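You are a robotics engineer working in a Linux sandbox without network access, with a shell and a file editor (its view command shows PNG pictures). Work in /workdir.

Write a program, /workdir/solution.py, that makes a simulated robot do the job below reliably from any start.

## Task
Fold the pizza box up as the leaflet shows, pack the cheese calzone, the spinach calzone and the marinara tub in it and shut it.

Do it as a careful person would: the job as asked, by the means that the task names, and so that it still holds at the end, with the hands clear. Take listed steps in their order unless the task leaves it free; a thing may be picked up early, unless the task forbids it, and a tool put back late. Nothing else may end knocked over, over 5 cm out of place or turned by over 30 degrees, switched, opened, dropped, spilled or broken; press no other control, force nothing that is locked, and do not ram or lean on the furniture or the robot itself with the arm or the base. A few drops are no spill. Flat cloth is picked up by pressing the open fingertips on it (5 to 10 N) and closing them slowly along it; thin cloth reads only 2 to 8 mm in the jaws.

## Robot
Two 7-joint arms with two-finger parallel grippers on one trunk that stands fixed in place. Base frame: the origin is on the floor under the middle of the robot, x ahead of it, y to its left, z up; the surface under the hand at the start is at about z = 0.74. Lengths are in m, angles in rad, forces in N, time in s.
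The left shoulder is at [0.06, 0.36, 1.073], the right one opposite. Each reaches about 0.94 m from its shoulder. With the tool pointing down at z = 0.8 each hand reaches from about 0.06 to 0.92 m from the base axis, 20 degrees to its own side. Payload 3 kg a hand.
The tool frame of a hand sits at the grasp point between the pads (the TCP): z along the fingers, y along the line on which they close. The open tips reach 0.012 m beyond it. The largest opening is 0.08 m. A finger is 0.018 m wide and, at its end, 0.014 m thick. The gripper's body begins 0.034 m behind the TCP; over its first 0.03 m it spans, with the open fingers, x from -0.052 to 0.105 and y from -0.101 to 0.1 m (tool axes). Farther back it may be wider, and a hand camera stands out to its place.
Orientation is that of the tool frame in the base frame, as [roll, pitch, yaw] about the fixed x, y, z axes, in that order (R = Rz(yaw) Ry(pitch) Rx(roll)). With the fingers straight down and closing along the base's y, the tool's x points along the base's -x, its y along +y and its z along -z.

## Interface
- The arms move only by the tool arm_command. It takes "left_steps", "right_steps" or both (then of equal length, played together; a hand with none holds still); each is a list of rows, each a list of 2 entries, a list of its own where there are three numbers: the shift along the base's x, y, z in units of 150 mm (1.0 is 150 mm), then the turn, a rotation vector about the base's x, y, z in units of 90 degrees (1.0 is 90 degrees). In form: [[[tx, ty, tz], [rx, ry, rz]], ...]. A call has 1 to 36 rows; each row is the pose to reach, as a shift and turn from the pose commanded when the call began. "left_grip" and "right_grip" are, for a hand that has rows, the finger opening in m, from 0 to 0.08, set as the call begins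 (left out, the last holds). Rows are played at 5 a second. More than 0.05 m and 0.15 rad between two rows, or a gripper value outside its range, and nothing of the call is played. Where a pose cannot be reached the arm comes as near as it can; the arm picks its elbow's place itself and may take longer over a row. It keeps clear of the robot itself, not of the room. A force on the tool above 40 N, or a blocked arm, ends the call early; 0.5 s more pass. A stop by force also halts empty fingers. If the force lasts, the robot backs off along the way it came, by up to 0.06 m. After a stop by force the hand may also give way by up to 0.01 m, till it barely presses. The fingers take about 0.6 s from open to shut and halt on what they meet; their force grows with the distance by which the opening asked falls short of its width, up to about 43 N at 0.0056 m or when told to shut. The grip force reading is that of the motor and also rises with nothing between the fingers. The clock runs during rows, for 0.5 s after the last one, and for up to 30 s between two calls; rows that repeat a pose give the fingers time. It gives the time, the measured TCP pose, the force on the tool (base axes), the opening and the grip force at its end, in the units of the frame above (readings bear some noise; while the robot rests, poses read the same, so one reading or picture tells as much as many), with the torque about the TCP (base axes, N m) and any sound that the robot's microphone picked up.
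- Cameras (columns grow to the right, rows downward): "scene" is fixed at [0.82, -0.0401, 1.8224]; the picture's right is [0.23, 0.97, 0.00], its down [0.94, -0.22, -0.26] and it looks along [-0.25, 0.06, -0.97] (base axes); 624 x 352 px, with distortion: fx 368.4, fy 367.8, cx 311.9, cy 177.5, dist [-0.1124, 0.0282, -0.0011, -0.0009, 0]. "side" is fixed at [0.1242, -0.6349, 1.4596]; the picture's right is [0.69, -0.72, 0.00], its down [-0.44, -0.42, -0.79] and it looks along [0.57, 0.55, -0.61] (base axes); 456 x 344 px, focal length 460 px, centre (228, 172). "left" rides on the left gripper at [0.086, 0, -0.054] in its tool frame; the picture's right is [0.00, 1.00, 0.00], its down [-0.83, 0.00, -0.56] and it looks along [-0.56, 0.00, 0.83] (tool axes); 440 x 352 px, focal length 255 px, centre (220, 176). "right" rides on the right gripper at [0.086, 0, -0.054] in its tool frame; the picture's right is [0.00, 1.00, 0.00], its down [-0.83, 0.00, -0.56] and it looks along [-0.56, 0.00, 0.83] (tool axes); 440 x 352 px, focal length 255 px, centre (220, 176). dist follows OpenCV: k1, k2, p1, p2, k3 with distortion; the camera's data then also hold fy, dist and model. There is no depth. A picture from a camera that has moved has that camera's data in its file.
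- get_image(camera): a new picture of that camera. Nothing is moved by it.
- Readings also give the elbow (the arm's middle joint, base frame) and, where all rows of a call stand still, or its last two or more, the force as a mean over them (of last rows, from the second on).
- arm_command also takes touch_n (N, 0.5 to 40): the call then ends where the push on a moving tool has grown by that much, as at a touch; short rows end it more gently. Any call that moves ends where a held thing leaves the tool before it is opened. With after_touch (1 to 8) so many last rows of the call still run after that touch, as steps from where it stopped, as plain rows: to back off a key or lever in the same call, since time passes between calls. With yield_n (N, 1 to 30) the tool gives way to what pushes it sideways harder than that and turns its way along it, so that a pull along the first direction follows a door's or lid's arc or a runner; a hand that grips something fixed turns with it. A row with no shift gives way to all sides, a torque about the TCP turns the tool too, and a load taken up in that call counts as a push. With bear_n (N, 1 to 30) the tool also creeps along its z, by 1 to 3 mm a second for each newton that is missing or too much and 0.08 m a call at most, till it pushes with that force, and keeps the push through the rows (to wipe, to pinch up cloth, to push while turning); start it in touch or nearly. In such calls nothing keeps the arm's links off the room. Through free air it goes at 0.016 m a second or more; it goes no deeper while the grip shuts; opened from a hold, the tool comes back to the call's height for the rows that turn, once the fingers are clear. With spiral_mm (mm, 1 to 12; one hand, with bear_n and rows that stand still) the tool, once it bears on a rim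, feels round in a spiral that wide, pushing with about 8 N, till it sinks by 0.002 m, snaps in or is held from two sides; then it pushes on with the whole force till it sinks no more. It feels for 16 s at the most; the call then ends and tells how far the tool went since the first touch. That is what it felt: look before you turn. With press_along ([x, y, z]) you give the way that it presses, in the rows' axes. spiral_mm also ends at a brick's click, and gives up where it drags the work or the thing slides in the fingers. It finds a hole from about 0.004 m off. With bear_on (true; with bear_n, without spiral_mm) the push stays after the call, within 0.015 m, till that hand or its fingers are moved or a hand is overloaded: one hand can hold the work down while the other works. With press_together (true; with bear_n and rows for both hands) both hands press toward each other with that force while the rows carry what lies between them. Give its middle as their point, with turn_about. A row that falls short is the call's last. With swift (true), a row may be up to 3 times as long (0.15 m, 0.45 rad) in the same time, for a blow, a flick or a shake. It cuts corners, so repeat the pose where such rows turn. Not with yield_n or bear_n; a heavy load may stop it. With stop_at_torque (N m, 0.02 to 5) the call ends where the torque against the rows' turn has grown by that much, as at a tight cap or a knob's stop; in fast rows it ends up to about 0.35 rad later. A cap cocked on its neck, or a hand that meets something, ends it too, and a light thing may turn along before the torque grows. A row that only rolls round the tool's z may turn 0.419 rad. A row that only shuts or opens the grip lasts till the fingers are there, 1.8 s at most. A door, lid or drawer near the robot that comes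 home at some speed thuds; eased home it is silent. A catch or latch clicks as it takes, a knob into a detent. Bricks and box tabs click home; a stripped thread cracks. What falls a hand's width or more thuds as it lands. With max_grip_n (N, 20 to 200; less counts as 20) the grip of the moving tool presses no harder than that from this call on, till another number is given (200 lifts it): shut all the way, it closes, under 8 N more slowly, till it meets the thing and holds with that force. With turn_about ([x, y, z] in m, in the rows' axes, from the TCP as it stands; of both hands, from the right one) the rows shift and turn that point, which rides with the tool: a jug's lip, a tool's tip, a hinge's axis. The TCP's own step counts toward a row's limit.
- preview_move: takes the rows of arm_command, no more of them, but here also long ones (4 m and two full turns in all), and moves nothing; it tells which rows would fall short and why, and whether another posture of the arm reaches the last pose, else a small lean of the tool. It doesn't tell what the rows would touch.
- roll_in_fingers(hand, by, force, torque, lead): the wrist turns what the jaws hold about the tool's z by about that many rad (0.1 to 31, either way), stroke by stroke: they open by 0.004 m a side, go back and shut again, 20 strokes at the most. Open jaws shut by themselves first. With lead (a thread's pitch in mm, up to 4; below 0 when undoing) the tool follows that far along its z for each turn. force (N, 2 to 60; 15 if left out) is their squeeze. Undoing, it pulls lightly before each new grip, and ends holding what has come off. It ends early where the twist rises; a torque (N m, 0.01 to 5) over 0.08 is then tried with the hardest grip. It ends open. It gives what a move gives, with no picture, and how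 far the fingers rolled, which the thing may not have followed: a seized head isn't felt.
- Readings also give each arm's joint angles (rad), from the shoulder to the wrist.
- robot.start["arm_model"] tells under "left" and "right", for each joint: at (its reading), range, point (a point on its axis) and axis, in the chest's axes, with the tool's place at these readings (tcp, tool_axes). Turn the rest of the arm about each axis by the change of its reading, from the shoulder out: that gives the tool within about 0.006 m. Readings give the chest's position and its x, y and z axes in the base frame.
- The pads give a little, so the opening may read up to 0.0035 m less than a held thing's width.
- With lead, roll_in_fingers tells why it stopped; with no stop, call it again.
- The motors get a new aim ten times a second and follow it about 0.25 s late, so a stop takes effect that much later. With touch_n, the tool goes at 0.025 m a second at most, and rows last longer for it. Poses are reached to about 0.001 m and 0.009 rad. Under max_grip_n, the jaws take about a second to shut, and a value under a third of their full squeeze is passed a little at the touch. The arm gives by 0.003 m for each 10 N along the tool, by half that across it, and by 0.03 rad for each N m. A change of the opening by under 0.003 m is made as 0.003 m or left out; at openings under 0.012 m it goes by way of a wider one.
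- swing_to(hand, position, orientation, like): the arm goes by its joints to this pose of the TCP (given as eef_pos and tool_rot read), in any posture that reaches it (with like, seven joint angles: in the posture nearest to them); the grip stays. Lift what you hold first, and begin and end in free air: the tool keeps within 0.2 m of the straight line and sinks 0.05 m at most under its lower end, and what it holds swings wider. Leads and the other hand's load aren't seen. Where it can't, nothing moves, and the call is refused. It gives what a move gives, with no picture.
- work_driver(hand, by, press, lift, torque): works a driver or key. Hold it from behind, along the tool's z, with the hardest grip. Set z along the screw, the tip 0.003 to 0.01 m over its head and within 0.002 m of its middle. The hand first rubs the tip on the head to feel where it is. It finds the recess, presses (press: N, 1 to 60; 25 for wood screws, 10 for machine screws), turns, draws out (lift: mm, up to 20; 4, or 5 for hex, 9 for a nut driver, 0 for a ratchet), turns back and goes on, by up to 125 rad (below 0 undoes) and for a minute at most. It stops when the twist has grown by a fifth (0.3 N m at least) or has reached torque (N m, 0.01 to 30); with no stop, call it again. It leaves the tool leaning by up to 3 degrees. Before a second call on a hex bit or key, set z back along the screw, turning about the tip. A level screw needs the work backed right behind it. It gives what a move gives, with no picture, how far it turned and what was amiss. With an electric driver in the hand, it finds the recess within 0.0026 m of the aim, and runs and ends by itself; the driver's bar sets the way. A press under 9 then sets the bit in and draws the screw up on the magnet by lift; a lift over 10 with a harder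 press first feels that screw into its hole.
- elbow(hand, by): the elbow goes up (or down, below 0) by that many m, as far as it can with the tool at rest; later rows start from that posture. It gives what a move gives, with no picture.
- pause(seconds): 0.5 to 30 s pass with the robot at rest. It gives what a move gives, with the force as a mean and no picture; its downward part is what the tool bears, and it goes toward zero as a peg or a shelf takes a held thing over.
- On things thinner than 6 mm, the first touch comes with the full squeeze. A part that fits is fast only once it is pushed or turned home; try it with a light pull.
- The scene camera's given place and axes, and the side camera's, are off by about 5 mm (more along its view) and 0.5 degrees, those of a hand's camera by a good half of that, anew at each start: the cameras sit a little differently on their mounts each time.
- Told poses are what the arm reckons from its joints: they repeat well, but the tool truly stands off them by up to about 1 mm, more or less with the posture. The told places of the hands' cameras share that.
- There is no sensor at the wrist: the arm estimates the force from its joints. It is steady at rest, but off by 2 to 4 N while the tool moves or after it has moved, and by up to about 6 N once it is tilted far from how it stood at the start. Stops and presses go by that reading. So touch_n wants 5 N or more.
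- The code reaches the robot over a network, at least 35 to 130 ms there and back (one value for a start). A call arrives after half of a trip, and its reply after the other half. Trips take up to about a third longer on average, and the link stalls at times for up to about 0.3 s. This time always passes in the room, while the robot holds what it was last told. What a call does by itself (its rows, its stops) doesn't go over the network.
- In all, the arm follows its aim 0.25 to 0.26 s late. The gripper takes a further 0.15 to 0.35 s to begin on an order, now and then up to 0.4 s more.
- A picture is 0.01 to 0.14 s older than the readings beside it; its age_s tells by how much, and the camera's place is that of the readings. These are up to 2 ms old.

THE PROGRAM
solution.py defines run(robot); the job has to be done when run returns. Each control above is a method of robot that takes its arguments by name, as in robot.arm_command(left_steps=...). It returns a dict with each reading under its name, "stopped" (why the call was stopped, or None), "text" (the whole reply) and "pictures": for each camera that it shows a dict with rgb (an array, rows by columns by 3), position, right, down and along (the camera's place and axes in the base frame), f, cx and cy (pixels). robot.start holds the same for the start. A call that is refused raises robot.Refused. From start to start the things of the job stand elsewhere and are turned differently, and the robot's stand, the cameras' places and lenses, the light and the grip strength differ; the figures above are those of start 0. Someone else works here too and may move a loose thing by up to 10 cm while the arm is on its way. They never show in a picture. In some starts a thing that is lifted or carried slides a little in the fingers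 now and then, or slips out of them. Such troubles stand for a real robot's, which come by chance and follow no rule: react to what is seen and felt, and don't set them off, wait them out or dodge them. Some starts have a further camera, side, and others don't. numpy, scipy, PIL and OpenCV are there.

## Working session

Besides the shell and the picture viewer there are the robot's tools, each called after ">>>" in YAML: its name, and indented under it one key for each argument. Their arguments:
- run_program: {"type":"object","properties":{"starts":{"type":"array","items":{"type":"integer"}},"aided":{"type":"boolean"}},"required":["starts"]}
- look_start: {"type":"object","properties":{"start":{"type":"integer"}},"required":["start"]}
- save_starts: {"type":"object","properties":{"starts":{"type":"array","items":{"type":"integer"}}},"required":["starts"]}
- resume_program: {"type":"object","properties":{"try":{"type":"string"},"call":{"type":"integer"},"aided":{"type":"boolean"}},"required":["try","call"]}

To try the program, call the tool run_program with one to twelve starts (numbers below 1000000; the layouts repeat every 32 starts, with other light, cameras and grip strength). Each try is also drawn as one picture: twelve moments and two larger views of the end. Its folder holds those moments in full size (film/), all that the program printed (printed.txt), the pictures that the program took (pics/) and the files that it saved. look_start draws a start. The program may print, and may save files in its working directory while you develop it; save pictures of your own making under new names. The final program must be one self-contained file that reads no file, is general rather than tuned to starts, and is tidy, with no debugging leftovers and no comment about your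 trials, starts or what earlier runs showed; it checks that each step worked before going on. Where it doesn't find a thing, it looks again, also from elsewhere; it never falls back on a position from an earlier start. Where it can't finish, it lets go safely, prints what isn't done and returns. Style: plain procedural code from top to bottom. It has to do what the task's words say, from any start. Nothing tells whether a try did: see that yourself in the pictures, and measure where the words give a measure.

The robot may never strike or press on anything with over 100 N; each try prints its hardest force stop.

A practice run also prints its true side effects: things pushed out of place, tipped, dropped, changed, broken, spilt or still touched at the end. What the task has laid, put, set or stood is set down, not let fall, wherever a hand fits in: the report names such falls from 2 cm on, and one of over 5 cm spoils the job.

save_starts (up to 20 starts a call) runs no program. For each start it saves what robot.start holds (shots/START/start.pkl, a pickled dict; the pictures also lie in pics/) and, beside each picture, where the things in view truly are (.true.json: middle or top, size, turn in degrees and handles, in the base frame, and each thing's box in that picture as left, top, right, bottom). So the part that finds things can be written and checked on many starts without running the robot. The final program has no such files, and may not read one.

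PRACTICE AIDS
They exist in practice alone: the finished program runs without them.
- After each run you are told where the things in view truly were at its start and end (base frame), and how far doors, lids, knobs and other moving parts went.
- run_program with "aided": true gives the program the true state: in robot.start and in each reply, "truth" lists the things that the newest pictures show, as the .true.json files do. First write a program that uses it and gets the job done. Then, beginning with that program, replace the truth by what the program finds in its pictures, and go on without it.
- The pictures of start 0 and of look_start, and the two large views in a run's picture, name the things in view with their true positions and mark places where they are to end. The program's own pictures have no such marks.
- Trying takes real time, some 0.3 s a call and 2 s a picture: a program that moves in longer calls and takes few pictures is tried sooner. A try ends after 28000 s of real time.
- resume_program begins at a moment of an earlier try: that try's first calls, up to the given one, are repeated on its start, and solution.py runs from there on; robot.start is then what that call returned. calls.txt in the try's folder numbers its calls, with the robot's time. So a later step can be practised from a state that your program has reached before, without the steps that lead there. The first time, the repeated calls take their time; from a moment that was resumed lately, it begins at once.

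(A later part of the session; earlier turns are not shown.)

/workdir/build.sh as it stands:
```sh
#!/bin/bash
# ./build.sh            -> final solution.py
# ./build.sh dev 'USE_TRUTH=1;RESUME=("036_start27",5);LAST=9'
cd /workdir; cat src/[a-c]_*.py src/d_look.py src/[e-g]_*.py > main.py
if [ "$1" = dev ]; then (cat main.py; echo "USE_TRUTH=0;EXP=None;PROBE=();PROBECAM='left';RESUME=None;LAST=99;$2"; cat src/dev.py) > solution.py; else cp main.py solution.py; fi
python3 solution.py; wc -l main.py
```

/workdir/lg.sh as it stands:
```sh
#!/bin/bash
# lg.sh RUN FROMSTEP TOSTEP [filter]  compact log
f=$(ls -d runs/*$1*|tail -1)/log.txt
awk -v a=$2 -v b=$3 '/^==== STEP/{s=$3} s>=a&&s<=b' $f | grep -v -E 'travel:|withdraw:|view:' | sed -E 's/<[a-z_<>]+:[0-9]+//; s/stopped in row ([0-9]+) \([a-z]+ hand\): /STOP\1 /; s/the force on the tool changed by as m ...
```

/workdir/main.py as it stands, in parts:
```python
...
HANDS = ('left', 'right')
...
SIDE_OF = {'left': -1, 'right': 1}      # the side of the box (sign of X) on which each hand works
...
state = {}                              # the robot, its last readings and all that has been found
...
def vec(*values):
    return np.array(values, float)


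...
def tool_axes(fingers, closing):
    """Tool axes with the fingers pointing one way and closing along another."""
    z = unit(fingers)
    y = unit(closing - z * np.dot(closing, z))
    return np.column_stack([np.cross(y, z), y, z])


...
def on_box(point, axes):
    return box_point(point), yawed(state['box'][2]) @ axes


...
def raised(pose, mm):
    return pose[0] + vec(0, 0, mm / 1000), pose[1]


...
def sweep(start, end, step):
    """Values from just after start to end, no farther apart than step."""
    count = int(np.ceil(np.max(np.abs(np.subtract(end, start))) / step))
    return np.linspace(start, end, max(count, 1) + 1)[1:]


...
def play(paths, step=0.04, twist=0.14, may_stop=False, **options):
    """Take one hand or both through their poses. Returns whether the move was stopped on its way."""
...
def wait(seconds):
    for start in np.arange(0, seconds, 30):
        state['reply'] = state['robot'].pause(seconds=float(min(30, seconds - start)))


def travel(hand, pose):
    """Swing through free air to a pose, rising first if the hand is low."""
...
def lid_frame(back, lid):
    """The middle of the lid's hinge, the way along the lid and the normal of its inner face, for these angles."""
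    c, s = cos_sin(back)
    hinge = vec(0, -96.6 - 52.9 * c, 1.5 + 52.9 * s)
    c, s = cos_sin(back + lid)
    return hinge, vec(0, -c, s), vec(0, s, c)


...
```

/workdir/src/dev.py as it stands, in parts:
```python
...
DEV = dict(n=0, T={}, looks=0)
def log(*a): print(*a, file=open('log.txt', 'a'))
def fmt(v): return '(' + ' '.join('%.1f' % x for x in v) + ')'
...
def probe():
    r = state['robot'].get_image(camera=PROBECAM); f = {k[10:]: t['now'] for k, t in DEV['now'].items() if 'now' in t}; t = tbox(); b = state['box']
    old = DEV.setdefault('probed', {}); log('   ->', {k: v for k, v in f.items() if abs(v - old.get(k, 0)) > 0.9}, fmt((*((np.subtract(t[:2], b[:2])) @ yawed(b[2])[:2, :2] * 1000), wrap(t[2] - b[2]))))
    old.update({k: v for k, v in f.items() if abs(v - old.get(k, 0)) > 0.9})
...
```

```bash
cd /workdir && W=210 ./lg.sh 045_start27 9 15 | grep -v -E "slide_tray|press_tabs|lift_off|let_go|hover_over" | head -150
```

```text
==== STEP 9 call 451 t=1052.6 cpu=0: fold in the wings 
[454] approach:1088 L(-0.4 92.8 33.7) F(1.9 3.7 1) op50/0.1
[455] pinch:233 L(-0.5 93 33.5) F(2.3 4.2 1.3) op9.2/32.1
[457] shift_box:1019 L(0.2 93.5 35.1) F(-1.4 1.4 0.1) op9.2/32
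FIT [1, 2] share 0.89 at (600.5 -24.2 -90.3) err (2.3 -3.2 -0.3) {'back wall': (28, 27.5)} TRUE {}
[474] fold_wings:1379 L(-152.1 -223.5 67.8) F(-0 1.6 0.1) op50/0.1 R(152.7 -272.1 93.2) F(2.1 0.7 -3) op49.6/0
[475] approach:1088 L(-114.4 -224.1 67.2) F(0.5 1.7 1.9) op50/0.1
[476] approach:1088 R(115.1 -272.4 92.7) F(3.2 1 -3.5) op49.6/0.1
[477] fold_wings:1383 L(-114.6 -223.9 67.4) F(0.6 1.9 2.7) op2.7/32.5 R(115.2 -272.5 92.6) F(3.1 0.9 -3.5) op2.5/31.9
[478] fold_wings:1387 L(-76.7 -210.7 89.5) F(-2.6 1.6 1.3) op2.5/31.6 R(115.3 -266.9 101.6) F(5.8 0.3 -2.4) op2.7/32
[481] fold_wings:1387 L(-102.3 -212.9 88.4) F(-1 1.4 -1.4) op2.7/32.1 R(104.4 -261.8 113.9) F(3.2 -0.8 -0.5) op2.5/32.1
[482] fold_wings:1387 L(-103.7 -213.6 85.8) F(4.9 0.2 -1.4) op2.7/32.3 R(76.2 -259.2 116.7) F(-1.4 1.5 0) op2.7/32
[485] fold_wings:1387 L(-102.8 -213 87.7) F(0.1 2.5 -0.7) op2.7/32 R(103.4 -261.5 113.5) F(-0.7 -1.4 -0.3) op2.5/31.8
[486] fold_wings:1390 L(-102.8 -213.1 87.8) F(0.9 2.4 -0.3) op39.7/0 R(103.4 -261.5 113.6) F(-1.1 -1.2 -0.5) op39.7/0
[487] fold_wings:1391 L(-214.2 -164.9 180.7) F(2.4 0.1 0.4) op39.7/0.1 R(214.7 -214.2 206.6) F(-0.6 0.1 -2.8) op39.7/0
FIT [3, 4] share 0.83 at (601.8 -27.6 -90.6) err (2.6 -3.7 0.4) {'right lid wing': (54, 54.8), 'left lid wing': (60, 55.8), 'back wall': (28, 26.9)} TRUE {}
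==== STEP 10 call 496 t=1198.9 cpu=3: find the food again 
FIT [5, 6] share 0.85 at (602.1 -27.4 -90.6) err (2.9 -3.4 0.4) {'back wall': (27, 26.9)} TRUE {}
FOOD [5, 6] False c(516.7 280.3)-107e(0.7 -6.7)
FOOD [5, 6, 7] True c(518.2 282.5)-107e(2.2 -4.5) c(694.8 281.3)-76e(-0.2 -3.7) t(799.2 281.6)0e(-0.8 -3.4)
==== STEP 11 call 506 t=1212.8 cpu=5: pack the first calzone 
[511] carry:906 L(-313.9 -87.5 46.3) F(-2 2.7 2.9) op79.8/0.1
[512] carry:907 L(-314.3 -88 15.8) F(-0.3 1.2 2.5) op79.8/0
[513] carry:909 L(-314.3 -88 15.9) F(-0.4 1.2 2.5) op79.8/0
[514] squeeze:868 L(-314.3 -88 15.8) F(-0.3 1.2 2.6) op55.6/0
[515] squeeze:870 L(-314.3 -88 15.8) F(-0.3 1.2 2.6) op49.8/0.1
[516] squeeze:871 L(-314.3 -88 15.9) F(-0.3 1.2 2.6) op45.8/3.2
[518] carry:912 L(-314 -88.1 82.6) F(-0.6 0.7 2) op45.8/3.6
[519] carry:913 L(-35.8 -25.8 87.6) F(-0.9 0.3 -1.3) op45.8/3.6
[522] carry:917 L(-36.3 -25.9 21.6) F(0.9 -1 2.6) op45.8/3.4
[523] carry:919 L(-36.2 -25.8 21.7) F(0.8 -1 3.2) op51.7/0.2
[524] carry:922 L(-36.3 -25.4 111.6) F(-0.2 3.3 1.6) op51.7/0
FIT [10, 11] share 0.86 at (601.6 -27.4 -90.6) err (2.4 -3.5 0.4) {'back wall': (27, 26.9)} TRUE {}
FOOD [10, 11] False c(564.7 18.8)-15e(-11.3 9.8)
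FOOD [10, 11, 12] True c(695 281.7)-78e(0 -3.3) c(564.7 18.8)-15e(-11.3 9.8) t(798.4 281.2)0e(-1.6 -3.8)
==== STEP 12 call 536 t=1256 cpu=8: pack the second calzone 
[541] carry:906 L(-312.6 90.4 46.9) F(-1.2 1 2.1) op79.8/0.3
[542] carry:907 L(-313.3 90.1 16.4) F(-0.2 1.2 2.9) op79.8/0
[543] carry:909 L(-312.9 90 16.8) F(-0.2 1.2 2.8) op79.8/0
[544] squeeze:868 L(-313 90 16.7) F(-0.2 1.2 2.8) op55.6/0.1
[545] squeeze:870 L(-313 90 16.7) F(-0.1 1.2 2.8) op49.8/0
[546] squeeze:871 L(-313 90 16.7) F(-0.2 1.3 2.6) op41.8/22.7
[548] squeeze:870 L(-313 90 16.7) F(-0.2 1.2 2.9) op48.3/0
[549] squeeze:871 L(-313 90 16.6) F(-0.3 1.2 2.8) op44.1/1.9
[551] carry:912 L(-313.2 90.4 82.4) F(-0.6 0.8 -0.9) op44.1/1.6
[552] carry:913 L(35.8 -25.5 88) F(-0.1 1.7 -0.7) op44.1/1.9
[555] carry:917 L(35.6 -25.5 22.6) F(1.3 1.8 1.4) op44.1/1.4
[556] carry:919 L(35.7 -25.5 22.7) F(1.6 2.4 1.7) op50/0.2
[557] carry:922 L(35.4 -26.5 112.2) F(0.4 1.8 0.3) op50/0.1
FIT [15, 16] share 0.87 at (601.7 -27.5 -90.6) err (2.5 -3.5 0.4) {'back wall': (27, 26.9)} TRUE {}
FOOD [15, 16] False c(574.5 6.3)-2e(-1.5 -2.7) c(573.8 -66.4)-179e(-2.2 -3.4)
FOOD [15, 16, 17] True c(574.5 6.3)-2e(-1.5 -2.7) c(573.8 -66.4)-179e(-2.2 -3.4) t(798.6 282)0e(-1.4 -3)
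==== STEP 13 call 569 t=1303.7 cpu=10: pack the marinara tub 
[574] carry:906 L(-312.8 193.8 53.8) F(-0.5 1.3 0.6) op80/0.2
[575] carry:907 L(-312.7 193.7 23.4) F(-0.8 1.9 1.5) op80/0
[576] carry:909 L(-312.7 193.7 23.6) F(-0.9 2 1.5) op80/0.2
[577] squeeze:868 L(-312.7 193.7 23.6) F(-0.8 1.9 1.5) op63/0
[578] squeeze:870 L(-312.7 193.7 23.6) F(-0.9 2 1.5) op56.9/0.1
[579] squeeze:871 L(-312.7 193.7 23.6) F(-1 2 1.5) op52.1/0
[581] squeeze:870 L(-312.7 193.7 23.6) F(-1 1.9 1.6) op56.1/0
[582] squeeze:871 L(-312.7 193.7 23.6) F(-0.9 1.9 1.5) op50/0
[584] squeeze:870 L(-312.7 193.7 23.6) F(-1 2 1.6) op54/0
[585] squeeze:871 L(-312.7 193.7 23.6) F(-1 2 1.5) op48.9/0
[587] squeeze:870 L(-312.7 193.7 23.6) F(-1 2 1.5) op52.9/0.1
[588] squeeze:871 L(-312.7 193.7 23.6) F(-1 2.1 1.5) op48.1/0
[590] squeeze:870 L(-312.7 193.7 23.6) F(-1 2 1.5) op51/0
[591] squeeze:871 L(-312.7 193.7 23.6) F(-1 1.9 1.5) op46/0
[593] squeeze:870 L(-312.7 193.7 23.6) F(-0.9 2.1 1.5) op50/0
[594] squeeze:871 L(-312.7 193.7 23.6) F(-0.9 2.1 1.5) op44.9/0
[596] squeeze:870 L(-312.7 193.7 23.6) F(-1 2 1.4) op48.1/0.1
[597] squeeze:871 L(-312.7 193.7 23.6) F(-1 2 1.5) op44.1/0.1
[599] squeeze:870 L(-312.7 193.7 23.6) F(-1 2 1.4) op47/0.1
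[600] squeeze:871 L(-312.7 193.7 23.6) F(-1.1 2 1.5) op42/0
PRINT Setback: the tub is not in the fingers
FIT [19, 20] share 0.83 at (601.8 -27.6 -90.6) err (2.6 -3.6 0.4) {'back wall': (27, 26.9)} TRUE {}
FOOD [19, 20] False c(574.1 7)-1e(-1.9 -2) c(574.9 -66.9)-179e(-1.1 -3.9)
FOOD [19, 20, 21] True c(574.1 7)-1e(-1.9 -2) c(574.9 -66.9)-179e(-1.1 -3.9) t(748.2 322.6)0e(-0.8 -2.4)
[621] carry:906 L(-352.8 143.8 55.1) F(-1.5 0.5 1.8) op80/0.1
[622] carry:907 L(-353.1 143.7 23.9) F(-0.1 0.8 1) op80/0.2
[623] carry:909 L(-353.1 143.4 23.8) F(-0.1 0.7 1) op80/0
[624] squeeze:868 L(-353.1 143.5 23.9) F(-0.1 0.7 1) op63/0
[625] squeeze:870 L(-353.1 143.5 23.9) F(-0.1 0.7 1) op56.9/0.2
[626] squeeze:871 L(-353.1 143.5 23.9) F(-0 0.7 1) op52.5/17.5
[628] carry:912 L(-353 143.1 90.6) F(-0 1.8 2.8) op52.5/18
[629] carry:913 L(-134.6 85.6 91.7) F(-1.2 2.2 2.2) op51.9/30.5 STOP10 the held thing left the tool
PRINT Setback: STOP10 the held thing left the tool
FIT [23, 24] share 0.84 at (599.5 -33.4 -92.3) err (2.3 -4.4 -0.3) {'back wall': (28, 26.9)} TRUE {}
FOOD [23, 24] True c(573.5 3.4)-4e(-2.5 -0.6) c(573.4 -70.2)178e(-0.6 -3.2) t(691.6 89.1)0e(-1.4 -0.9)
[647] carry:906 L(-129.4 85.6 53.9) F(-1.7 0.2 2.4) op79.8/0
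[648] carry:907 L(-130.2 85.8 24.1) F(-0.2 1.9 1.5) op79.8/0
[649] carry:909 L(-130.3 85.8 24.3) F(-0.2 1.9 1.5) op79.8/0
[650] squeeze:868 L(-130.3 85.8 24.3) F(-0.2 1.9 1.5) op62.8/0
[651] squeeze:870 L(-130.3 85.8 24.3) F(-0.2 1.9 1.4) op56.7/0
[652] squeeze:871 L(-130.1 85.7 24.3) F(-0.2 2 1.5) op52.1/30.9
[654] carry:912 L(-130.3 85.8 30) F(1.1 0.5 0.5) op52.1/31.1 STOP1 the held thing left the tool
PRINT Setback: STOP1 the held thing left the tool
FIT [26, 27] share 0.84 at (600.3 -32.9 -92.2) err (3.1 -4 -0.2) {'back wall': (27, 26.9)} TRUE {}
FOOD [26, 27] True c(573.1 3)-3e(-2.9 -1) c(572.9 -70)-180e(-1.1 -3) t(690.8 88)0e(-0.2 -2)
[672] carry:906 L(-128.8 83.6 53.1) F(-0.1 1 1.3) op80/0
[673] carry:907 L(-129 83.7 23.9) F(0.6 1 3) op80/0
[674] carry:909 L(-128.9 83.7 24.1) F(0.5 1.1 2.9) op80/0.1
[675] squeeze:868 L(-128.9 83.7 24.1) F(0.6 1 3) op63/0.1
[676] squeeze:870 L(-128.9 83.7 24.1) F(0.5 1 3) op56.9/0.1
[677] squeeze:871 L(-128.9 83.7 24.1) F(0.6 1.1 2.8) op52.1/31.1
[679] carry:912 L(-128.5 83.7 31.4) F(-0 2.9 2.1) op52.1/31.4 STOP1 the held thing left the tool
PRINT Setback: STOP1 the held thing left the tool
FIT [29, 30] share 0.82 at (599.7 -33.1 -92.2) err (2.5 -4.2 -0.2) {'back wall': (27, 26.9)} TRUE {}
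FOOD [29, 30] False c(573.7 2.8)-3e(-2.3 -1.2) c(561 -73.9)-172e(-13 -6.9)
FOOD [29, 30, 31] True c(573.7 2.8)-3e(-2.3 -1.2) c(561 -73.9)-172e(-13 -6.9) t(690 90)0e(0 0)
[700] carry:906 L(-128.8 84.6 54.6) F(-2.2 1.7 2.6) op80/0
[701] carry:907 L(-128.8 84.3 23.5) F(1 1.2 2.2) op80/0
[702] carry:909 L(-128.8 84.3 23.7) F(0.9 1.2 2.1) op80/0.1
[703] squeeze:868 L(-128.8 84.2 23.7) F(0.9 1.2 2.2) op63/0.2
[704] squeeze:870 L(-128.8 84.2 23.7) F(0.9 1.2 2.1) op56.9/0.1
[705] squeeze:871 L(-128.7 84.2 23.7) F(0.9 1.2 2.2) op52.1/31.3 STOP1 the held thing left the tool
[707] carry:912 L(-128.9 84.1 89.3) F(-1 2 1.8) op52.1/31.1
[708] carry:913 L(-0.5 50.5 93.2) F(-2.9 1.8 0.2) op52.1/30.9
[711] carry:917 L(-0.1 49.8 27) F(0 2.5 1) op52.1/31.1
[712] carry:919 L(-0.1 49.8 27) F(-0.1 2.5 1.4) op58/0
[713] carry:922 L(0.3 49.6 116.9) F(-1.7 1.1 1.3) op58/0
FIT [34, 35] share 0.86 at (599.6 -33.2 -92.3) err (2.4 -4.3 -0.3) {'back wall': (27, 26.9)} TRUE {}
FOOD [34, 35] True c(567.6 3.5)-6e(-8.4 -0.5) c(563.3 -73.9)-172e(-10.7 -6.9) t(650.4 -38.8)0e(-0.6 -2.8)
==== STEP 14 call 722 t=1508.2 cpu=20: tuck the wings into the box 
[725] push:1405 L(-139.5 -247.2 100.3) F(1.4 0.8 0.4) op0/25.4 R(139.6 -247 100.1) F(1.5 -1.4 -1.7) op0/24.9
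[726] push:1405 L(-103.1 -236.9 114.3) F(-8.1 0.9 -1.9) op0/24.6 R(103.1 -236.6 113.9) F(7.3 -1.6 -3.2) op0/24.7
[727] push:1405 L(-102.9 -68 179.4) F(-8 0.7 -0.9) op0/24.8 R(102.3 -67.4 179.3) F(9 -2 -2.6) op0/25.7
[728] push:1405 L(-103.2 -1.8 141.4) F(-7.7 0.6 3.3) op0/24.7 R(102.6 -1.9 141.3) F(7.6 -3.3 0.5) op0/25
[729] push:1405 L(-103.6 24.5 96.3) F(-9.5 0.2 5.8) op0/24.2 R(102.8 24.4 96) F(9.1 -4.1 4.2) op0/24.7
[732] push:1405 L(-114.5 22.6 94.1) F(-0.4 1.4 1.9) op0/25.1 R(115.1 23.5 93.6) F(-0 -1.3 -1.2) op0/25.2
[733] push:1405 L(-204.9 -22.2 157.4) F(0.1 2.7 0) op0/25.1 R(204.5 -22 157.6) F(0.8 1 -2.1) op0/24.6
FIT [36, 37] share 0.48 at (713.8 -41.9 -91.7) err (-43.4 -2.9 0.3) {'back wall': (91, 8.6), 'lid': (66, 48.4)} TRUE {'left lid wing': 65.7, 'right lid wing': 67.7, 'left back ear': 69.9, 'right back ear': 69.1
FIT [38, 39] share 0.26 at (548.9 -40 -88.7) err (-208.3 -1.1 3.3) {'back wall': (98, 8.6), 'lid': (33, 48.4)} TRUE {'left lid wing': 65.7, 'right lid wing': 67.7, 'left back ear': 69.9, 'right back ear': 69.1}
PRINT Setback: the box is not to be seen
FIT [40, 41] share 0.47 at (714.1 -42 -91.6) err (-43.1 -3.1 0.4) {'back wall': (92, 8.6), 'lid': (66, 48.4)} TRUE {'left lid wing': 65.7, 'right lid wing': 67.7, 'left back ear': 69.9, 'right back ear': 69.1}
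FIT [42, 43] share 0.30 at (548.4 -39.7 -88.9) err (-208.8 -0.7 3.1) {'back wall': (89, 8.6), 'lid': (38, 48.4)} TRUE {'left lid wing': 65.7, 'right lid wing': 67.7, 'left back ear': 69.9, 'right back ear': 69.
PRINT Setback: the box is not to be seen
FIT [44, 45] share 0.52 at (713.8 -42 -91.7) err (-43.4 -3.1 0.3) {'back wall': (95, 8.6), 'lid': (64, 48.4)} TRUE {'left lid wing': 65.7, 'right lid wing': 67.7, 'left back ear': 69.9, 'right back ear': 69.1}
FIT [46, 47] share 0.27 at (546.4 -37.2 -90.6) err (-210.8 1.8 1.4) {'back wall': (91, 8.6), 'lid': (37, 48.4)} TRUE {'left lid wing': 65.7, 'right lid wing': 67.7, 'left back ear': 69.9, 'right back ear': 69.1
PRINT Setback: the box is not to be seen
PRINT Not done: tuck the wings into the box
```

```bash
cd /workdir
cat > exp1.py <<'EOF'
def pusher(hand, back, lid, x):
    hinge, along, normal = lid_frame(back, lid)
    side = SIDE_OF[hand]
    axes = tool_axes((-side, 0, -1), vec(0, -side, 0))
    return on_box(hinge + 125 * along + 17 * normal + (side * x, 0, 0) - axes @ (-9, 0, 12), axes)
def push(places, **options):
    play({hand: [pusher(hand, *place) for place in places] for hand in HANDS}, **options)
    probe(); b = DEV['now'].get('pizza box'); log('    box', b and b['centre'])
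back, lid = state['folds']['back wall'], state['folds']['lid']
for hand in HANDS:
    travel(hand, raised(pusher(hand, back, lid, 190), 30))
push([(back, lid, 165), (back, lid, 125)], left_grip=0, right_grip=0)
push([(back, lid, 100), (back + 2, lid + 1, 92), (back + 4, lid + 2, 86)], step=0.005)
for p in sweep((back + 4, lid + 2, 86), (88, max(lid + 2, 8), 85), 10): push([p], step=0.015)
EOF
./build.sh dev 'RESUME=["045_start27",14];EXP="exp1.py";LAST=0;PROBECAM="scene"'; cat old/stageJ.py | tail -40
```

```text
1563 main.py
def run(robot):
    init(robot); rebox((0.55,-0.031),-90); look('scene'); setbox(); S['only']=('lid','back wall')
    h='left'
    for name,X,Y,w,z in (('cheese calzone',-42,-26,44.3,21),('spinach calzone',42,-26,44.3,21),('marinara tub',0,50,51,24)):
        t=S['T'][name]; c=A(t['centre']); yaw=(t['yaw']+90)%180-90 if 'cal' in name else 0
        move(h,HD([c[0],c[1],0.86],yaw),left_grip=0.07); move(h,HD([c[0],c[1],0.74+z/1000],yaw),step=0.02); grip(h,w/1000,4); up(h,85)
        p=W([X,Y,z+88]); move(h,HD(p,0)); move(h,HD(W([X,Y,z+12]),0),step=0.02); move(h,HD(W([X,Y,z+3.5]),0),step=0.005); grip(h,(w+9)/1000,3); up(h,90); look(h); log(S['T'][name])
    hold(0.5)
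    H=('left','right'); S['both']=1; SD={'left':-1,'right':1}
    move(h,W([-150,0,220],S['cmd'][h][1]))
    for h in H: swing(h,PU(SD[h],33.6,0,200))
    def go(L,**kw): play({h:[PU(SD[h],*x) for x in L] for h in H},**kw); look('scene')
    go([(33.6,0,125)],left_grip=0,right_grip=0)
    go([(33.6,0,105),(36,1,97),(38,2,92)],step=0.006)
    go([(p,2+6*(p-38)/50,92) for p in np.linspace(38,88,10)],step=0.015)
    go([(89,l,92) for l in np.linspace(8,35,6)],step=0.015)
    go([(89,35,88),(89,42,84)],step=0.004); look('left')
    go([(89,l,84) for l in np.linspace(42,68,6)],step=0.008); look('left')
    hold(35); go([(89,68,100)],step=0.005); look('left'); hold(20); look('scene'); hold(0.5)
```

>>> resume_program:
  try: "045_start27"
  call: 722
  aided: true

```text
start 27: the program ran to its end; ended at 1532 s after 18 calls; force stops 0; side effects: pizza box right dust is still touched; pizza box left dust is still touched; picture: runs/046_start27/film.png
truly, at the start (base frame, m): pizza box middle [0.569, -0.17, 0.741], turned -179.0 degrees; cheese calzone middle [0.502, 0.194, 0.753], turned 73.0 degrees; pizza box inside top [0.569, -0.172, 0.743], turned -179.0 degrees; spinach calzone middle [0.688, 0.154, 0.753], turned 103.0 degrees; marinara tub middle [0.771, 0.033, 0.754], turned 139.0 degrees; pizza box right side middle [0.451, -0.172, 0.741], turned to -0.0 degrees (shut 90.0, open 0.0); pizza box right back ear middle [0.452, -0.294, 0.741], turned to 0.0 degrees (shut 90.0, open 0.0); pizza box back wall middle [0.571, -0.293, 0.741], turned to -0.0 degrees (shut 90.0, open 0.0); pizza box right front ear middle [0.45, -0.049, 0.741], turned to -0.0 degrees (shut 90.0, open 0.0); pizza box front wall middle [0.568, -0.047, 0.741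], turned to -0.0 degrees (shut 90.0, open 0.0); pizza box left side middle [0.687, -0.169, 0.741], turned to 0.0 degrees (shut 90.0, open 0.0); pizza box left back ear middle [0.689, -0.291, 0.741], turned to 0.0 degrees (shut 90.0, open 0.0); pizza box lid middle [0.572, -0.411, 0.741], turned to 0.0 degrees (shut 90.0, open 0.0); pizza box right lid wing middle [0.464, -0.416, 0.741], turned to 0.0 degrees (shut 90.0, open 0.0); pizza box wall top middle [0.567, -0.017, 0.741], turned to -0.0 degrees (shut 90.0, open 0.0); pizza box inner wall middle [0.567, 0.012, 0.741], turned to -0.0 degrees (shut 90.0, open 0.0)
truly, at the end (base frame, m): pizza box middle [0.713, -0.035, 0.753], turned 89.0 degrees; cheese calzone middle [0.515, 0.286, 0.753], turned 71.0 degrees; pizza box inside top [0.712, -0.035, 0.754], turned 89.0 degrees; spinach calzone middle [0.689, -0.074, 0.77], turned -1.0 degrees; marinara tub middle [0.764, -0.04, 0.763], turned 139.0 degrees; pizza box right lid wing middle [0.57, 0.057, 0.905], turned to 85.0 degrees (shut 90.0, open 0.0); pizza box left lid wing middle [0.566, -0.123, 0.905], turned to 79.3 degrees (shut 90.0, open 0.0); pizza box lid middle [0.551, -0.031, 0.893], turned to 1.1 degrees (shut 90.0, open 0.0); pizza box lid flap middle [0.522, -0.031, 0.992], turned to 60.5 degrees (shut 90.0, open 0.0); pizza box right back ear middle [0.623, 0.03, 0.791], turned to 87.0 degrees (shut 90.0, open 0.0); pizza box left back ear middle [0.621, -0.095, 0.791], turned to 87.0 degrees (shut 90.0, open 0.0); pizza box back wall middle [0.605, -0.032, 0.788], turned to 55.3 degrees (shut 90.0, open 0.0); pizza box right side middle [0.718, 0.057, 0.779], turned to 89.1 degrees (shut 90.0, open 0.0); pizza box left side middle [0.715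, -0.127, 0.779], turned to 89.1 degrees (shut 90.0, open 0.0); pizza box wall top middle [0.812, -0.036, 0.795], turned to 89.8 degrees (shut 90.0, open 0.0); pizza box inner wall middle [0.805, -0.036, 0.769], turned to 89.4 degrees (shut 90.0, open 0.0)
truly, parts that move: pizza box right side turns from 90 (shut) to 0 (open) degrees: -0 at the start, -0 to 89.2 on the way, 89.1 at the end; pizza box right back ear turns from 90 (shut) to 0 (open) degrees: 0 at the start, 0 to 87 on the way, 87 at the end; pizza box back wall turns from 90 (shut) to 0 (open) degrees: -0 at the start, -0 to 55.3 on the way, 55.3 at the end; pizza box right front ear turns from 90 (shut) to 0 (open) degrees: -0 at the start, -0 to -0 on the way, -0 at the end; pizza box front wall turns from 90 (shut) to 0 (open) degrees: -0 at the start, -0 to 89.7 on the way, 89.5 at the end; pizza box left side turns from 90 (shut) to 0 (open) degrees: 0 at the start, 0 to 89.2 on the way, 89.1 at the end; pizza box left back ear turns from 90 (shut) to 0 (open) degrees: 0 at the start, 0 to 87 on the way, 87 at the end; pizza box lid turns from 90 (shut) to 0 (open) degrees: 0 at the start, -1.3 to 1.7 on the way, 1.1 at the end
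```

```bash
cd /workdir && cut -c1-250 runs/046_start27/log.txt
```

```text
[723] travel:258<<module>:11 SW L(-204.8 -246.8 130.3) F(0.6 1.5 0.9) op79.6/0.1
[724] travel:258<<module>:11 SW R(205.2 -247.0 130.0) F(0.8 1.1 -1.2) op79.6/0.0
[725] push:7<<module>:12  L(-139.6 -247.2 100.3) F(-0.9 2.7 0.1) op0.0/24.8 R(139.3 -247.6 100.3) F(2.4 -1.2 -2.4) op0.0/24.4
   -> {'right lid wing': 54.8, 'left lid wing': 55.8, 'lid flap': 60.5, 'right back ear': 83.0, 'left back ear': 83.0, 'back wall': 27.1, 'right side': 89.1, 'left side': 89.1, 'wall top': 89.8, 'inner wall': 89.4} (-5.2 -0.6 1.3)
    box [0.601, -0.028, 0.741]
[727] push:7<<module>:13  L(-102.9 -236.6 114.4) F(-9.3 0.4 -1.1) op0.0/24.9 R(103.6 -236.9 114.1) F(9.5 -1.8 -2.8) op0.0/24.8
   -> {'right lid wing': 85.3, 'left lid wing': 79.3, 'lid': 1.7, 'right back ear': 84.9, 'left back ear': 84.9, 'back wall': 37.6} (-4.2 -0.5 1.3)
    box [0.601, -0.029, 0.742]
[729] push:7<<module>:14  L(-102.7 -215.4 137.2) F(-7.5 1.7 -0.8) op0.0/24.9 R(103.1 -214.9 137.0) F(7.3 -3.1 -2.9) op0.0/25.4
   -> {'right back ear': 86.2, 'left back ear': 86.2, 'back wall': 47.6} (-5.3 0.4 1.3)
    box [0.602, -0.028, 0.743]
[731] push:7<<module>:14  L(-103.0 -189.5 155.1) F(-7.6 3.2 0.0) op0.0/25.0 R(102.6 -190.1 155.9) F(8.2 -1.6 -2.7) op0.0/25.3
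   -> {'back wall': 52.4} (-3.6 9.5 1.3)
    box [0.611, -0.03, 0.746]
[733] push:7<<module>:14  L(-102.9 -161.6 169.2) F(-6.2 1.2 0.7) op0.0/24.9 R(103.0 -161.3 170.0) F(8.5 -1.8 -2.6) op0.0/25.0
   -> {} (-3.4 28.5 1.3)
    box [0.63, -0.031, 0.75]
[735] push:7<<module>:14  L(-103.3 -130.7 177.9) F(-8.3 3.0 0.5) op0.0/25.0 R(102.5 -130.8 178.8) F(9.4 -2.2 -2.0) op0.0/25.1
   -> {} (-4.4 54.5 1.3)
    box [0.656, -0.031, 0.753]
[737] push:7<<module>:14  L(-102.6 -99.4 180.9) F(-7.0 1.1 0.3) op0.0/24.9 R(103.0 -99.2 181.9) F(8.1 -1.8 -2.9) op0.0/25.1
   -> {'back wall': 54.0} (-3.5 81.6 1.3)
    box [0.683, -0.033, 0.754]
[739] push:7<<module>:14  L(-102.6 -68.0 179.1) F(-7.9 1.6 -0.1) op0.0/25.0 R(102.9 -68.2 180.1) F(8.3 -2.4 -1.4) op0.0/24.8
   -> {'back wall': 55.3, 'front wall': 89.5} (-2.7 111.6 1.3)
    box [0.713, -0.035, 0.753]
```

```bash
cd /workdir && ls runs | grep -E "03[2-5]"; tail -42 runs/032_*/log.txt | cut -c1-260; grep -n "def PU" -A8 old/stageJ.py
```

```text
032_start27
033_start27
034_start27
035_start27
[13]  L(-184.9 138.3 22.0) F(-0.1 1.2 2.2) op69.5/0.0  
[14]  L(-185.1 138.3 21.8) F(-0.4 1.1 1.9) op40.9/21.3 stopped in row 4 (left hand): the held thing left the tool;  
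[15]  L(-185.0 137.9 106.0) F(-0.1 2.0 1.4) op44.3/0.0  
[16]  L(42.2 -26.4 108.7) F(-0.4 2.6 0.0) op44.3/0.0  
[17]  L(42.1 -25.9 32.7) F(0.3 1.7 1.1) op44.3/0.0  
[18]  L(41.9 -26.5 24.1) F(0.1 2.3 1.7) op44.3/0.1  
[19]  L(41.9 -26.4 24.2) F(0.1 2.4 1.7) op53.3/0.1  
[20]  L(41.4 -26.2 114.2) F(1.1 0.7 0.9) op53.3/0.0  
[21] look {'back wall': 32.9, 'Llid wing': 54.7} [([0.55, -0.035, 0.741], 90.0, 0)]
{'name': 'spinach calzone', 'centre': [0.688, 0.154, 0.753], 'size': [0.104, 0.046, 0.026], 'yaw': 103.0, 'tilt': 0, 'foot_top_z': [0.74, 0.766]}
[22]  L(-64.5 220.3 119.5) F(-0.2 1.5 0.8) op70.3/0.0  
[23]  L(-63.9 220.6 23.8) F(-1.1 1.3 1.5) op70.3/0.0  
[24]  L(-63.9 220.6 23.9) F(-1.0 1.5 1.2) op52.7/18.7  
[25]  L(-64.3 220.9 107.8) F(-0.3 1.9 0.7) op52.7/18.9  
[26]  L(-0.5 49.9 112.2) F(-1.4 -0.5 0.4) op52.7/19.0  
[27]  L(0.6 50.0 36.3) F(0.2 1.4 1.1) op52.7/19.3  
[28]  L(0.2 49.3 27.4) F(0.4 1.7 1.0) op52.7/18.5  
[29]  L(0.1 49.3 27.4) F(0.4 1.7 1.5) op59.6/0.1  
[30]  L(-0.5 49.6 117.0) F(-0.8 1.1 2.5) op59.6/0.0  
[31] look {'back wall': 32.9, 'lid': -1.3} [([0.55, -0.035, 0.741], 90.0, 0)]
{'name': 'marinara tub', 'centre': [0.6, -0.032, 0.757], 'size': [0.054, 0.054, 0.029], 'yaw': 139.0, 'tilt': 0, 'foot_top_z': [0.743, 0.772]}
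[32]  L(-149.9 -0.0 220.0) F(0.2 0.9 1.4) op59.6/0.1 r(568.6 -129.3 309.8) F(1.9 -1.2 -0.8) op39.7/0.1  
[33] swing left (-215.6 -230.9 123.8) want [ 0.31 -0.17  0.06  2.97  1.58  0.73 -2.64] got [ 0.3  -0.18  0.07  2.98  1.58  0.73 -2.64] 
[34] swing right (214.4 -230.2 124.1) want [ 0.17 -0.21 -0.07  3.01  1.33  0.79 -2.66] got [ 0.2  -0.22 -0.09  3.01  1.32  0.79 -2.65] 
[35]  L(-139.2 -229.9 123.7) F(0.1 2.0 -0.8) op0.0/25.1 R(140.5 -230.9 122.8) F(1.9 -0.9 -1.6) op0.0/24.7  
[36] look {'Llid wing': 54.7, 'Rlid wing': 54.8, 'lid': -1.3, 'lid flap': 60.5, 'back wall': 32.9} [([0.55, -0.035, 0.741], 90.0, 0)]
[37]  L(-106.4 -216.7 137.0) F(-0.9 1.9 1.7) op0.0/24.8 R(107.1 -217.2 136.2) F(3.2 -1.4 -1.7) op0.0/24.2  
[38] look {'Llid wing': 87.1, 'Rlid wing': 85.0, 'lid flap': 60.5, 'back wall': 34.9} [([0.551, -0.033, 0.741], 90.0, 0)]
[39]  L(-106.8 -59.4 178.2) F(0.4 2.1 0.5) op0.0/25.0 R(108.0 -59.8 177.3) F(1.5 -1.2 -0.7) op0.0/24.9  
[40] look {'Rlid wing': 85.4, 'Llid wing': 85.0, 'lid': 6.8, 'lid flap': 60.5, 'back wall': 80.2} [([0.555, -0.032, 0.741], 90.0, 0)]
[41]  L(-106.8 -5.3 145.3) F(-1.6 1.4 2.1) op0.0/24.2 R(108.0 -6.0 145.2) F(1.7 -1.3 -0.1) op0.0/24.3  
[42] look {'Llid wing': 85.1, 'Rlid wing': 85.7, 'lid': 19.2, 'lid flap': 60.5, 'back wall': 90.5} [([0.556, -0.031, 0.741], 90.0, 0)]
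[43]  L(-98.7 5.0 134.2) F(-2.2 1.6 2.6) op0.0/24.9 R(99.5 4.0 133.4) F(4.2 -1.1 0.9) op0.0/25.6  
[44] look {'Llid wing': 95.8, 'Rlid wing': 96.3, 'lid': 26.2, 'lid flap': 60.5, 'back wall': 90.3} [([0.557, -0.032, 0.741], 90.0, 0)]
[45] look {'Llid wing': 95.8, 'Rlid wing': 96.3, 'lid': 26.2, 'lid flap': 60.5, 'back wall': 90.3} [([0.557, -0.032, 0.741], 90.0, 0)]
[46]  L(-98.5 28.1 81.6) F(-0.7 2.4 0.9) op0.0/25.2 R(99.7 27.3 81.1) F(3.4 -1.3 0.1) op0.0/24.5  
[47] look {'Rlid wing': 96.6, 'Llid wing': 95.6, 'lid': 55.3, 'lid flap': 60.5, 'back wall': 90.5} [([0.555, -0.031, 0.741], 90.0, 0)]
[48] look {'Rlid wing': 96.4, 'Llid wing': 95.6, 'lid': 55.4, 'lid flap': 60.5, 'back wall': 90.5} [([0.555, -0.031, 0.741], 90.0, 0)]
[49]  L(-114.0 28.5 81.6) F(-0.5 2.5 1.3) op0.0/25.4 R(115.0 28.2 81.5) F(-0.3 -0.5 -0.7) op0.0/24.8  
[50] look {'Rlid wing': 86.5, 'Llid wing': 86.5, 'lid': 55.2, 'lid flap': 60.5, 'back wall': 90.4} [([0.555, -0.031, 0.741], 90.0, 0)]
[51] look {'Rlid wing': 86.5, 'Llid wing': 86.5, 'lid': 55.2, 'lid flap': 60.5, 'back wall': 90.4} [([0.555, -0.031, 0.741], 90.0, 0)]
[52] look {'Rlid wing': 86.5, 'Llid wing': 86.5, 'lid': 55.2, 'lid flap': 60.5, 'back wall': 90.4} [([0.555, -0.031, 0.741], 90.0, 0)]
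```

```bash
cd /workdir
cat > exp1.py <<'EOF'
def pusher(hand, back, lid, x, depth):
    hinge, along, normal = lid_frame(back, lid)
    side = SIDE_OF[hand]
    axes = tool_axes((-side, 0, -1), vec(0, -side, 0))
    return on_box(hinge + 140 * along + depth * normal + (side * x, 0, 0) - axes @ (-9, 47 * side, 12), axes)
def push(places, **options):
    play({hand: [pusher(hand, *place) for place in places] for hand in HANDS}, **options)
    log('    cmd', fmt(places[-1])); probe()
back, lid = state['folds']['back wall'], state['folds']['lid']
for hand in HANDS:
    travel(hand, raised(pusher(hand, back, lid, 190, 21), 30))
push([(back, lid, 165, 21), (back, lid, 120, 21)], left_grip=.08, right_grip=.08)
push([(back + 1, lid, 104, 21)], step=0.005)
push(sweep((back + 1, lid, 104, 21), (60, 3, 104, 21), 5), step=0.015)
push(sweep((60, 3, 104, 21), (89, 8, 104, 21), 5), step=0.015)
push(sweep((89, 8, 104, 21), (90, 28, 104, 22), 5), step=0.015)
push([(90, 32, 95, 25)], step=0.005)
push([(90, 36, 86, 27)], step=0.005)
push(sweep((90, 36, 86, 27), (90, 50, 86, 27), 5), step=0.008)
push(sweep((90, 50, 86, 27), (90, 68, 86, 27), 5), step=0.008)
wait(35)
push([(90, 68, 100, 27)], step=0.005)
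push([(90, 68, 140, 27), (90, 30, 190, 27)])
EOF
./build.sh dev 'RESUME=["045_start27",14];EXP="exp1.py";LAST=0;PROBECAM="scene"'
```

```text
1563 main.py
```

>>> resume_program:
  try: "045_start27"
  call: 722
  aided: true

```text
start 27: the program ran to its end; ended at 1576 s after 26 calls; force stops 0; side effects: none; picture: runs/047_start27/film.png
truly, at the start (base frame, m): pizza box middle [0.569, -0.17, 0.741], turned -179.0 degrees; cheese calzone middle [0.502, 0.194, 0.753], turned 73.0 degrees; pizza box inside top [0.569, -0.172, 0.743], turned -179.0 degrees; spinach calzone middle [0.688, 0.154, 0.753], turned 103.0 degrees; marinara tub middle [0.771, 0.033, 0.754], turned 139.0 degrees; pizza box right side middle [0.451, -0.172, 0.741], turned to -0.0 degrees (shut 90.0, open 0.0); pizza box right back ear middle [0.452, -0.294, 0.741], turned to 0.0 degrees (shut 90.0, open 0.0); pizza box back wall middle [0.571, -0.293, 0.741], turned to -0.0 degrees (shut 90.0, open 0.0); pizza box right front ear middle [0.45, -0.049, 0.741], turned to -0.0 degrees (shut 90.0, open 0.0); pizza box front wall middle [0.568, -0.047, 0.741], turned to -0.0 degrees (shut 90.0, open 0.0); pizza box left side middle [0.687, -0.169, 0.741], turned to 0.0 degrees (shut 90.0, open 0.0); pizza box left back ear middle [0.689, -0.291, 0.741], turned to 0.0 degrees (shut 90.0, open 0.0); pizza box lid middle [0.572, -0.411, 0.741], turned to 0.0 degrees (shut 90.0, open 0.0); pizza box right lid wing middle [0.464, -0.416, 0.741], turned to 0.0 degrees (shut 90.0, open 0.0); pizza box wall top middle [0.567, -0.017, 0.741], turned to -0.0 degrees (shut 90.0, open 0.0); pizza box inner wall middle [0.567, 0.012, 0.741], turned to -0.0 degrees (shut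 90.0, open 0.0)
truly, at the end (base frame, m): pizza box middle [0.601, -0.03, 0.741], turned 89.0 degrees; cheese calzone middle [0.515, 0.286, 0.753], turned 71.0 degrees; pizza box inside top [0.599, -0.03, 0.743], turned 89.0 degrees; spinach calzone middle [0.575, -0.07, 0.756], turned -1.0 degrees; marinara tub middle [0.651, -0.035, 0.757], turned 139.0 degrees; pizza box right side middle [0.602, 0.062, 0.768], turned to 89.1 degrees (shut 90.0, open 0.0); pizza box left side middle [0.6, -0.122, 0.768], turned to 89.1 degrees (shut 90.0, open 0.0); pizza box wall top middle [0.695, -0.031, 0.795], turned to 89.8 degrees (shut 90.0, open 0.0); pizza box right back ear middle [0.505, 0.034, 0.768], turned to 82.6 degrees (shut 90.0, open 0.0); pizza box left back ear middle [0.503, -0.092, 0.768], turned to 82.6 degrees (shut 90.0, open 0.0); pizza box inner wall middle [0.691, -0.031, 0.768], turned to 89.4 degrees (shut 90.0, open 0.0); pizza box front wall middle [0.698, -0.031, 0.768], turned to 89.5 degrees (shut 90.0, open 0.0); pizza box left lid wing middle [0.377, -0.123, 0.822], turned to 65.7 degrees (shut 90.0, open 0.0); pizza box right lid wing middle [0.379, 0.068, 0.822], turned to 67.6 degrees (shut 90.0, open 0.0); pizza box back wall middle [0.48, -0.029, 0.753], turned to 25.6 degrees (shut 90.0, open 0.0); box leaflet middle [0.985, -0.248, 0.873], turned -87.0 degrees
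truly, parts that move: pizza box right side turns from 90 (shut) to 0 (open) degrees: -0 at the start, -0 to 89.1 on the way, 89.1 at the end; pizza box right back ear turns from 90 (shut) to 0 (open) degrees: 0 at the start, 0 to 89.2 on the way, 82.6 at the end; pizza box back wall turns from 90 (shut) to 0 (open) degrees: -0 at the start, -0 to 84.4 on the way, 25.6 at the end; pizza box right front ear turns from 90 (shut) to 0 (open) degrees: -0 at the start, -0 to -0 on the way, -0 at the end; pizza box front wall turns from 90 (shut) to 0 (open) degrees: -0 at the start, -0 to 89.5 on the way, 89.5 at the end; pizza box left side turns from 90 (shut) to 0 (open) degrees: 0 at the start, 0 to 89.1 on the way, 89.1 at the end; pizza box left back ear turns from 90 (shut) to 0 (open) degrees: 0 at the start, 0 to 89.2 on the way, 82.6 at the end; pizza box lid turns from 90 (shut) to 0 (open) degrees: 0 at the start, -0.8 to 7.5 on the way, -0.8 at the end
```

```bash
cd /workdir && cut -c1-230 runs/047_start27/log.txt
```

```text
[723] travel:258<<module>:11 SW L(-204.5 -211.3 140.6) F(0.6 1.6 1.3) op79.6/0.1
[724] travel:258<<module>:11 SW R(204.8 -211.6 140.3) F(1.2 1.0 -0.9) op79.6/0.0
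[725] push:7<<module>:12  L(-135.2 -212.0 110.3) F(-0.4 2.4 0.9) op79.6/0.1 R(134.4 -211.4 110.6) F(2.2 -1.9 -2.4) op79.6/0.1
    cmd (27.3 0.0 120.0 21.0)
   -> {'right lid wing': 54.8, 'left lid wing': 55.8, 'right back ear': 83.0, 'left back ear': 83.0, 'lid flap': 60.5, 'back wall': 27.1, 'right side': 89.1, 'left side': 89.1, 'wall top': 89.8, 'inner wall': 89.4} (-5.2 -0.6 1.3)
[727] push:7<<module>:13  L(-118.9 -209.5 113.8) F(-0.0 3.6 2.3) op79.6/0.0 R(119.1 -209.5 113.2) F(3.1 -0.7 -2.3) op79.6/0.1
    cmd (28.3 0.0 104.0 21.0)
   -> {'right lid wing': 59.8, 'left lid wing': 57.5} (-4.2 -0.5 1.3)
[729] push:7<<module>:14  L(-118.9 -120.8 183.9) F(-0.1 0.6 -0.6) op79.6/0.4 R(119.0 -120.4 183.6) F(0.4 -3.1 -2.3) op79.6/0.0
    cmd (60.0 3.0 104.0 21.0)
   -> {'left lid wing': 60.5, 'right lid wing': 63.3, 'lid': 3.4, 'right back ear': 87.3, 'left back ear': 87.3, 'back wall': 59.2} (-4.2 -1.5 1.3)
[731] push:7<<module>:15  L(-119.0 -12.3 192.7) F(-1.0 1.1 0.1) op79.6/0.2 R(119.2 -12.7 193.2) F(1.6 -2.9 -0.5) op79.6/0.1
    cmd (89.0 8.0 104.0 21.0)
   -> {'left lid wing': 67.0, 'right lid wing': 71.3, 'lid': 7.5, 'left back ear': 89.2, 'right back ear': 89.2, 'back wall': 84.4} (-3.2 -0.5 1.3)
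[733] push:7<<module>:16  L(-119.0 34.9 170.2) F(-0.2 1.3 1.9) op79.6/0.1 R(119.1 35.3 171.0) F(0.9 -1.4 -1.4) op79.6/0.0
    cmd (90.0 28.0 104.0 22.0)
   -> {'front wall': 89.5, 'left back ear': 82.6, 'right back ear': 82.6, 'back wall': 25.6, 'left lid wing': 65.7, 'right lid wing': 67.6, 'lid': -0.8} (-3.2 -0.5 1.3)
[735] push:7<<module>:17  L(-109.7 45.6 162.0) F(0.3 2.9 0.2) op79.6/0.0 R(109.5 45.6 161.9) F(1.2 -0.9 -1.2) op79.6/0.1
    cmd (90.0 32.0 95.0 25.0)
   -> {} (-3.2 -0.5 1.3)
[737] push:7<<module>:18  L(-101.0 55.3 154.1) F(-1.0 0.8 1.8) op79.6/0.1 R(100.5 55.0 153.6) F(1.7 -0.6 -0.3) op79.6/0.0
    cmd (90.0 36.0 86.0 27.0)
   -> {} (-3.2 -0.5 1.3)
[739] push:7<<module>:19  L(-101.3 74.9 125.5) F(-1.5 2.3 0.0) op79.6/0.0 R(100.9 74.7 126.8) F(1.2 -1.6 -0.3) op79.6/0.1
    cmd (90.0 50.0 86.0 27.0)
   -> {} (-3.2 -0.5 1.3)
[741] push:7<<module>:20  L(-101.5 90.3 84.0) F(0.4 0.7 0.0) op79.6/0.2 R(101.2 90.8 84.3) F(0.0 -0.4 -1.2) op79.6/0.0
    cmd (90.0 68.0 86.0 27.0)
   -> {} (-3.2 -0.5 1.3)
[745] push:7<<module>:22  L(-115.3 90.3 84.2) F(-0.3 1.8 -1.1) op79.6/0.1 R(114.9 90.5 84.3) F(-0.7 -0.4 -1.9) op79.6/0.1
    cmd (90.0 68.0 100.0 27.0)
   -> {} (-3.2 -0.5 1.3)
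[747] push:7<<module>:23  L(-205.0 43.8 164.1) F(2.3 2.3 0.8) op79.6/0.0 R(205.0 44.2 164.2) F(1.2 -0.7 -2.8) op79.6/0.0
    cmd (90.0 30.0 190.0 27.0)
   -> {} (-3.2 -0.5 1.3)
```

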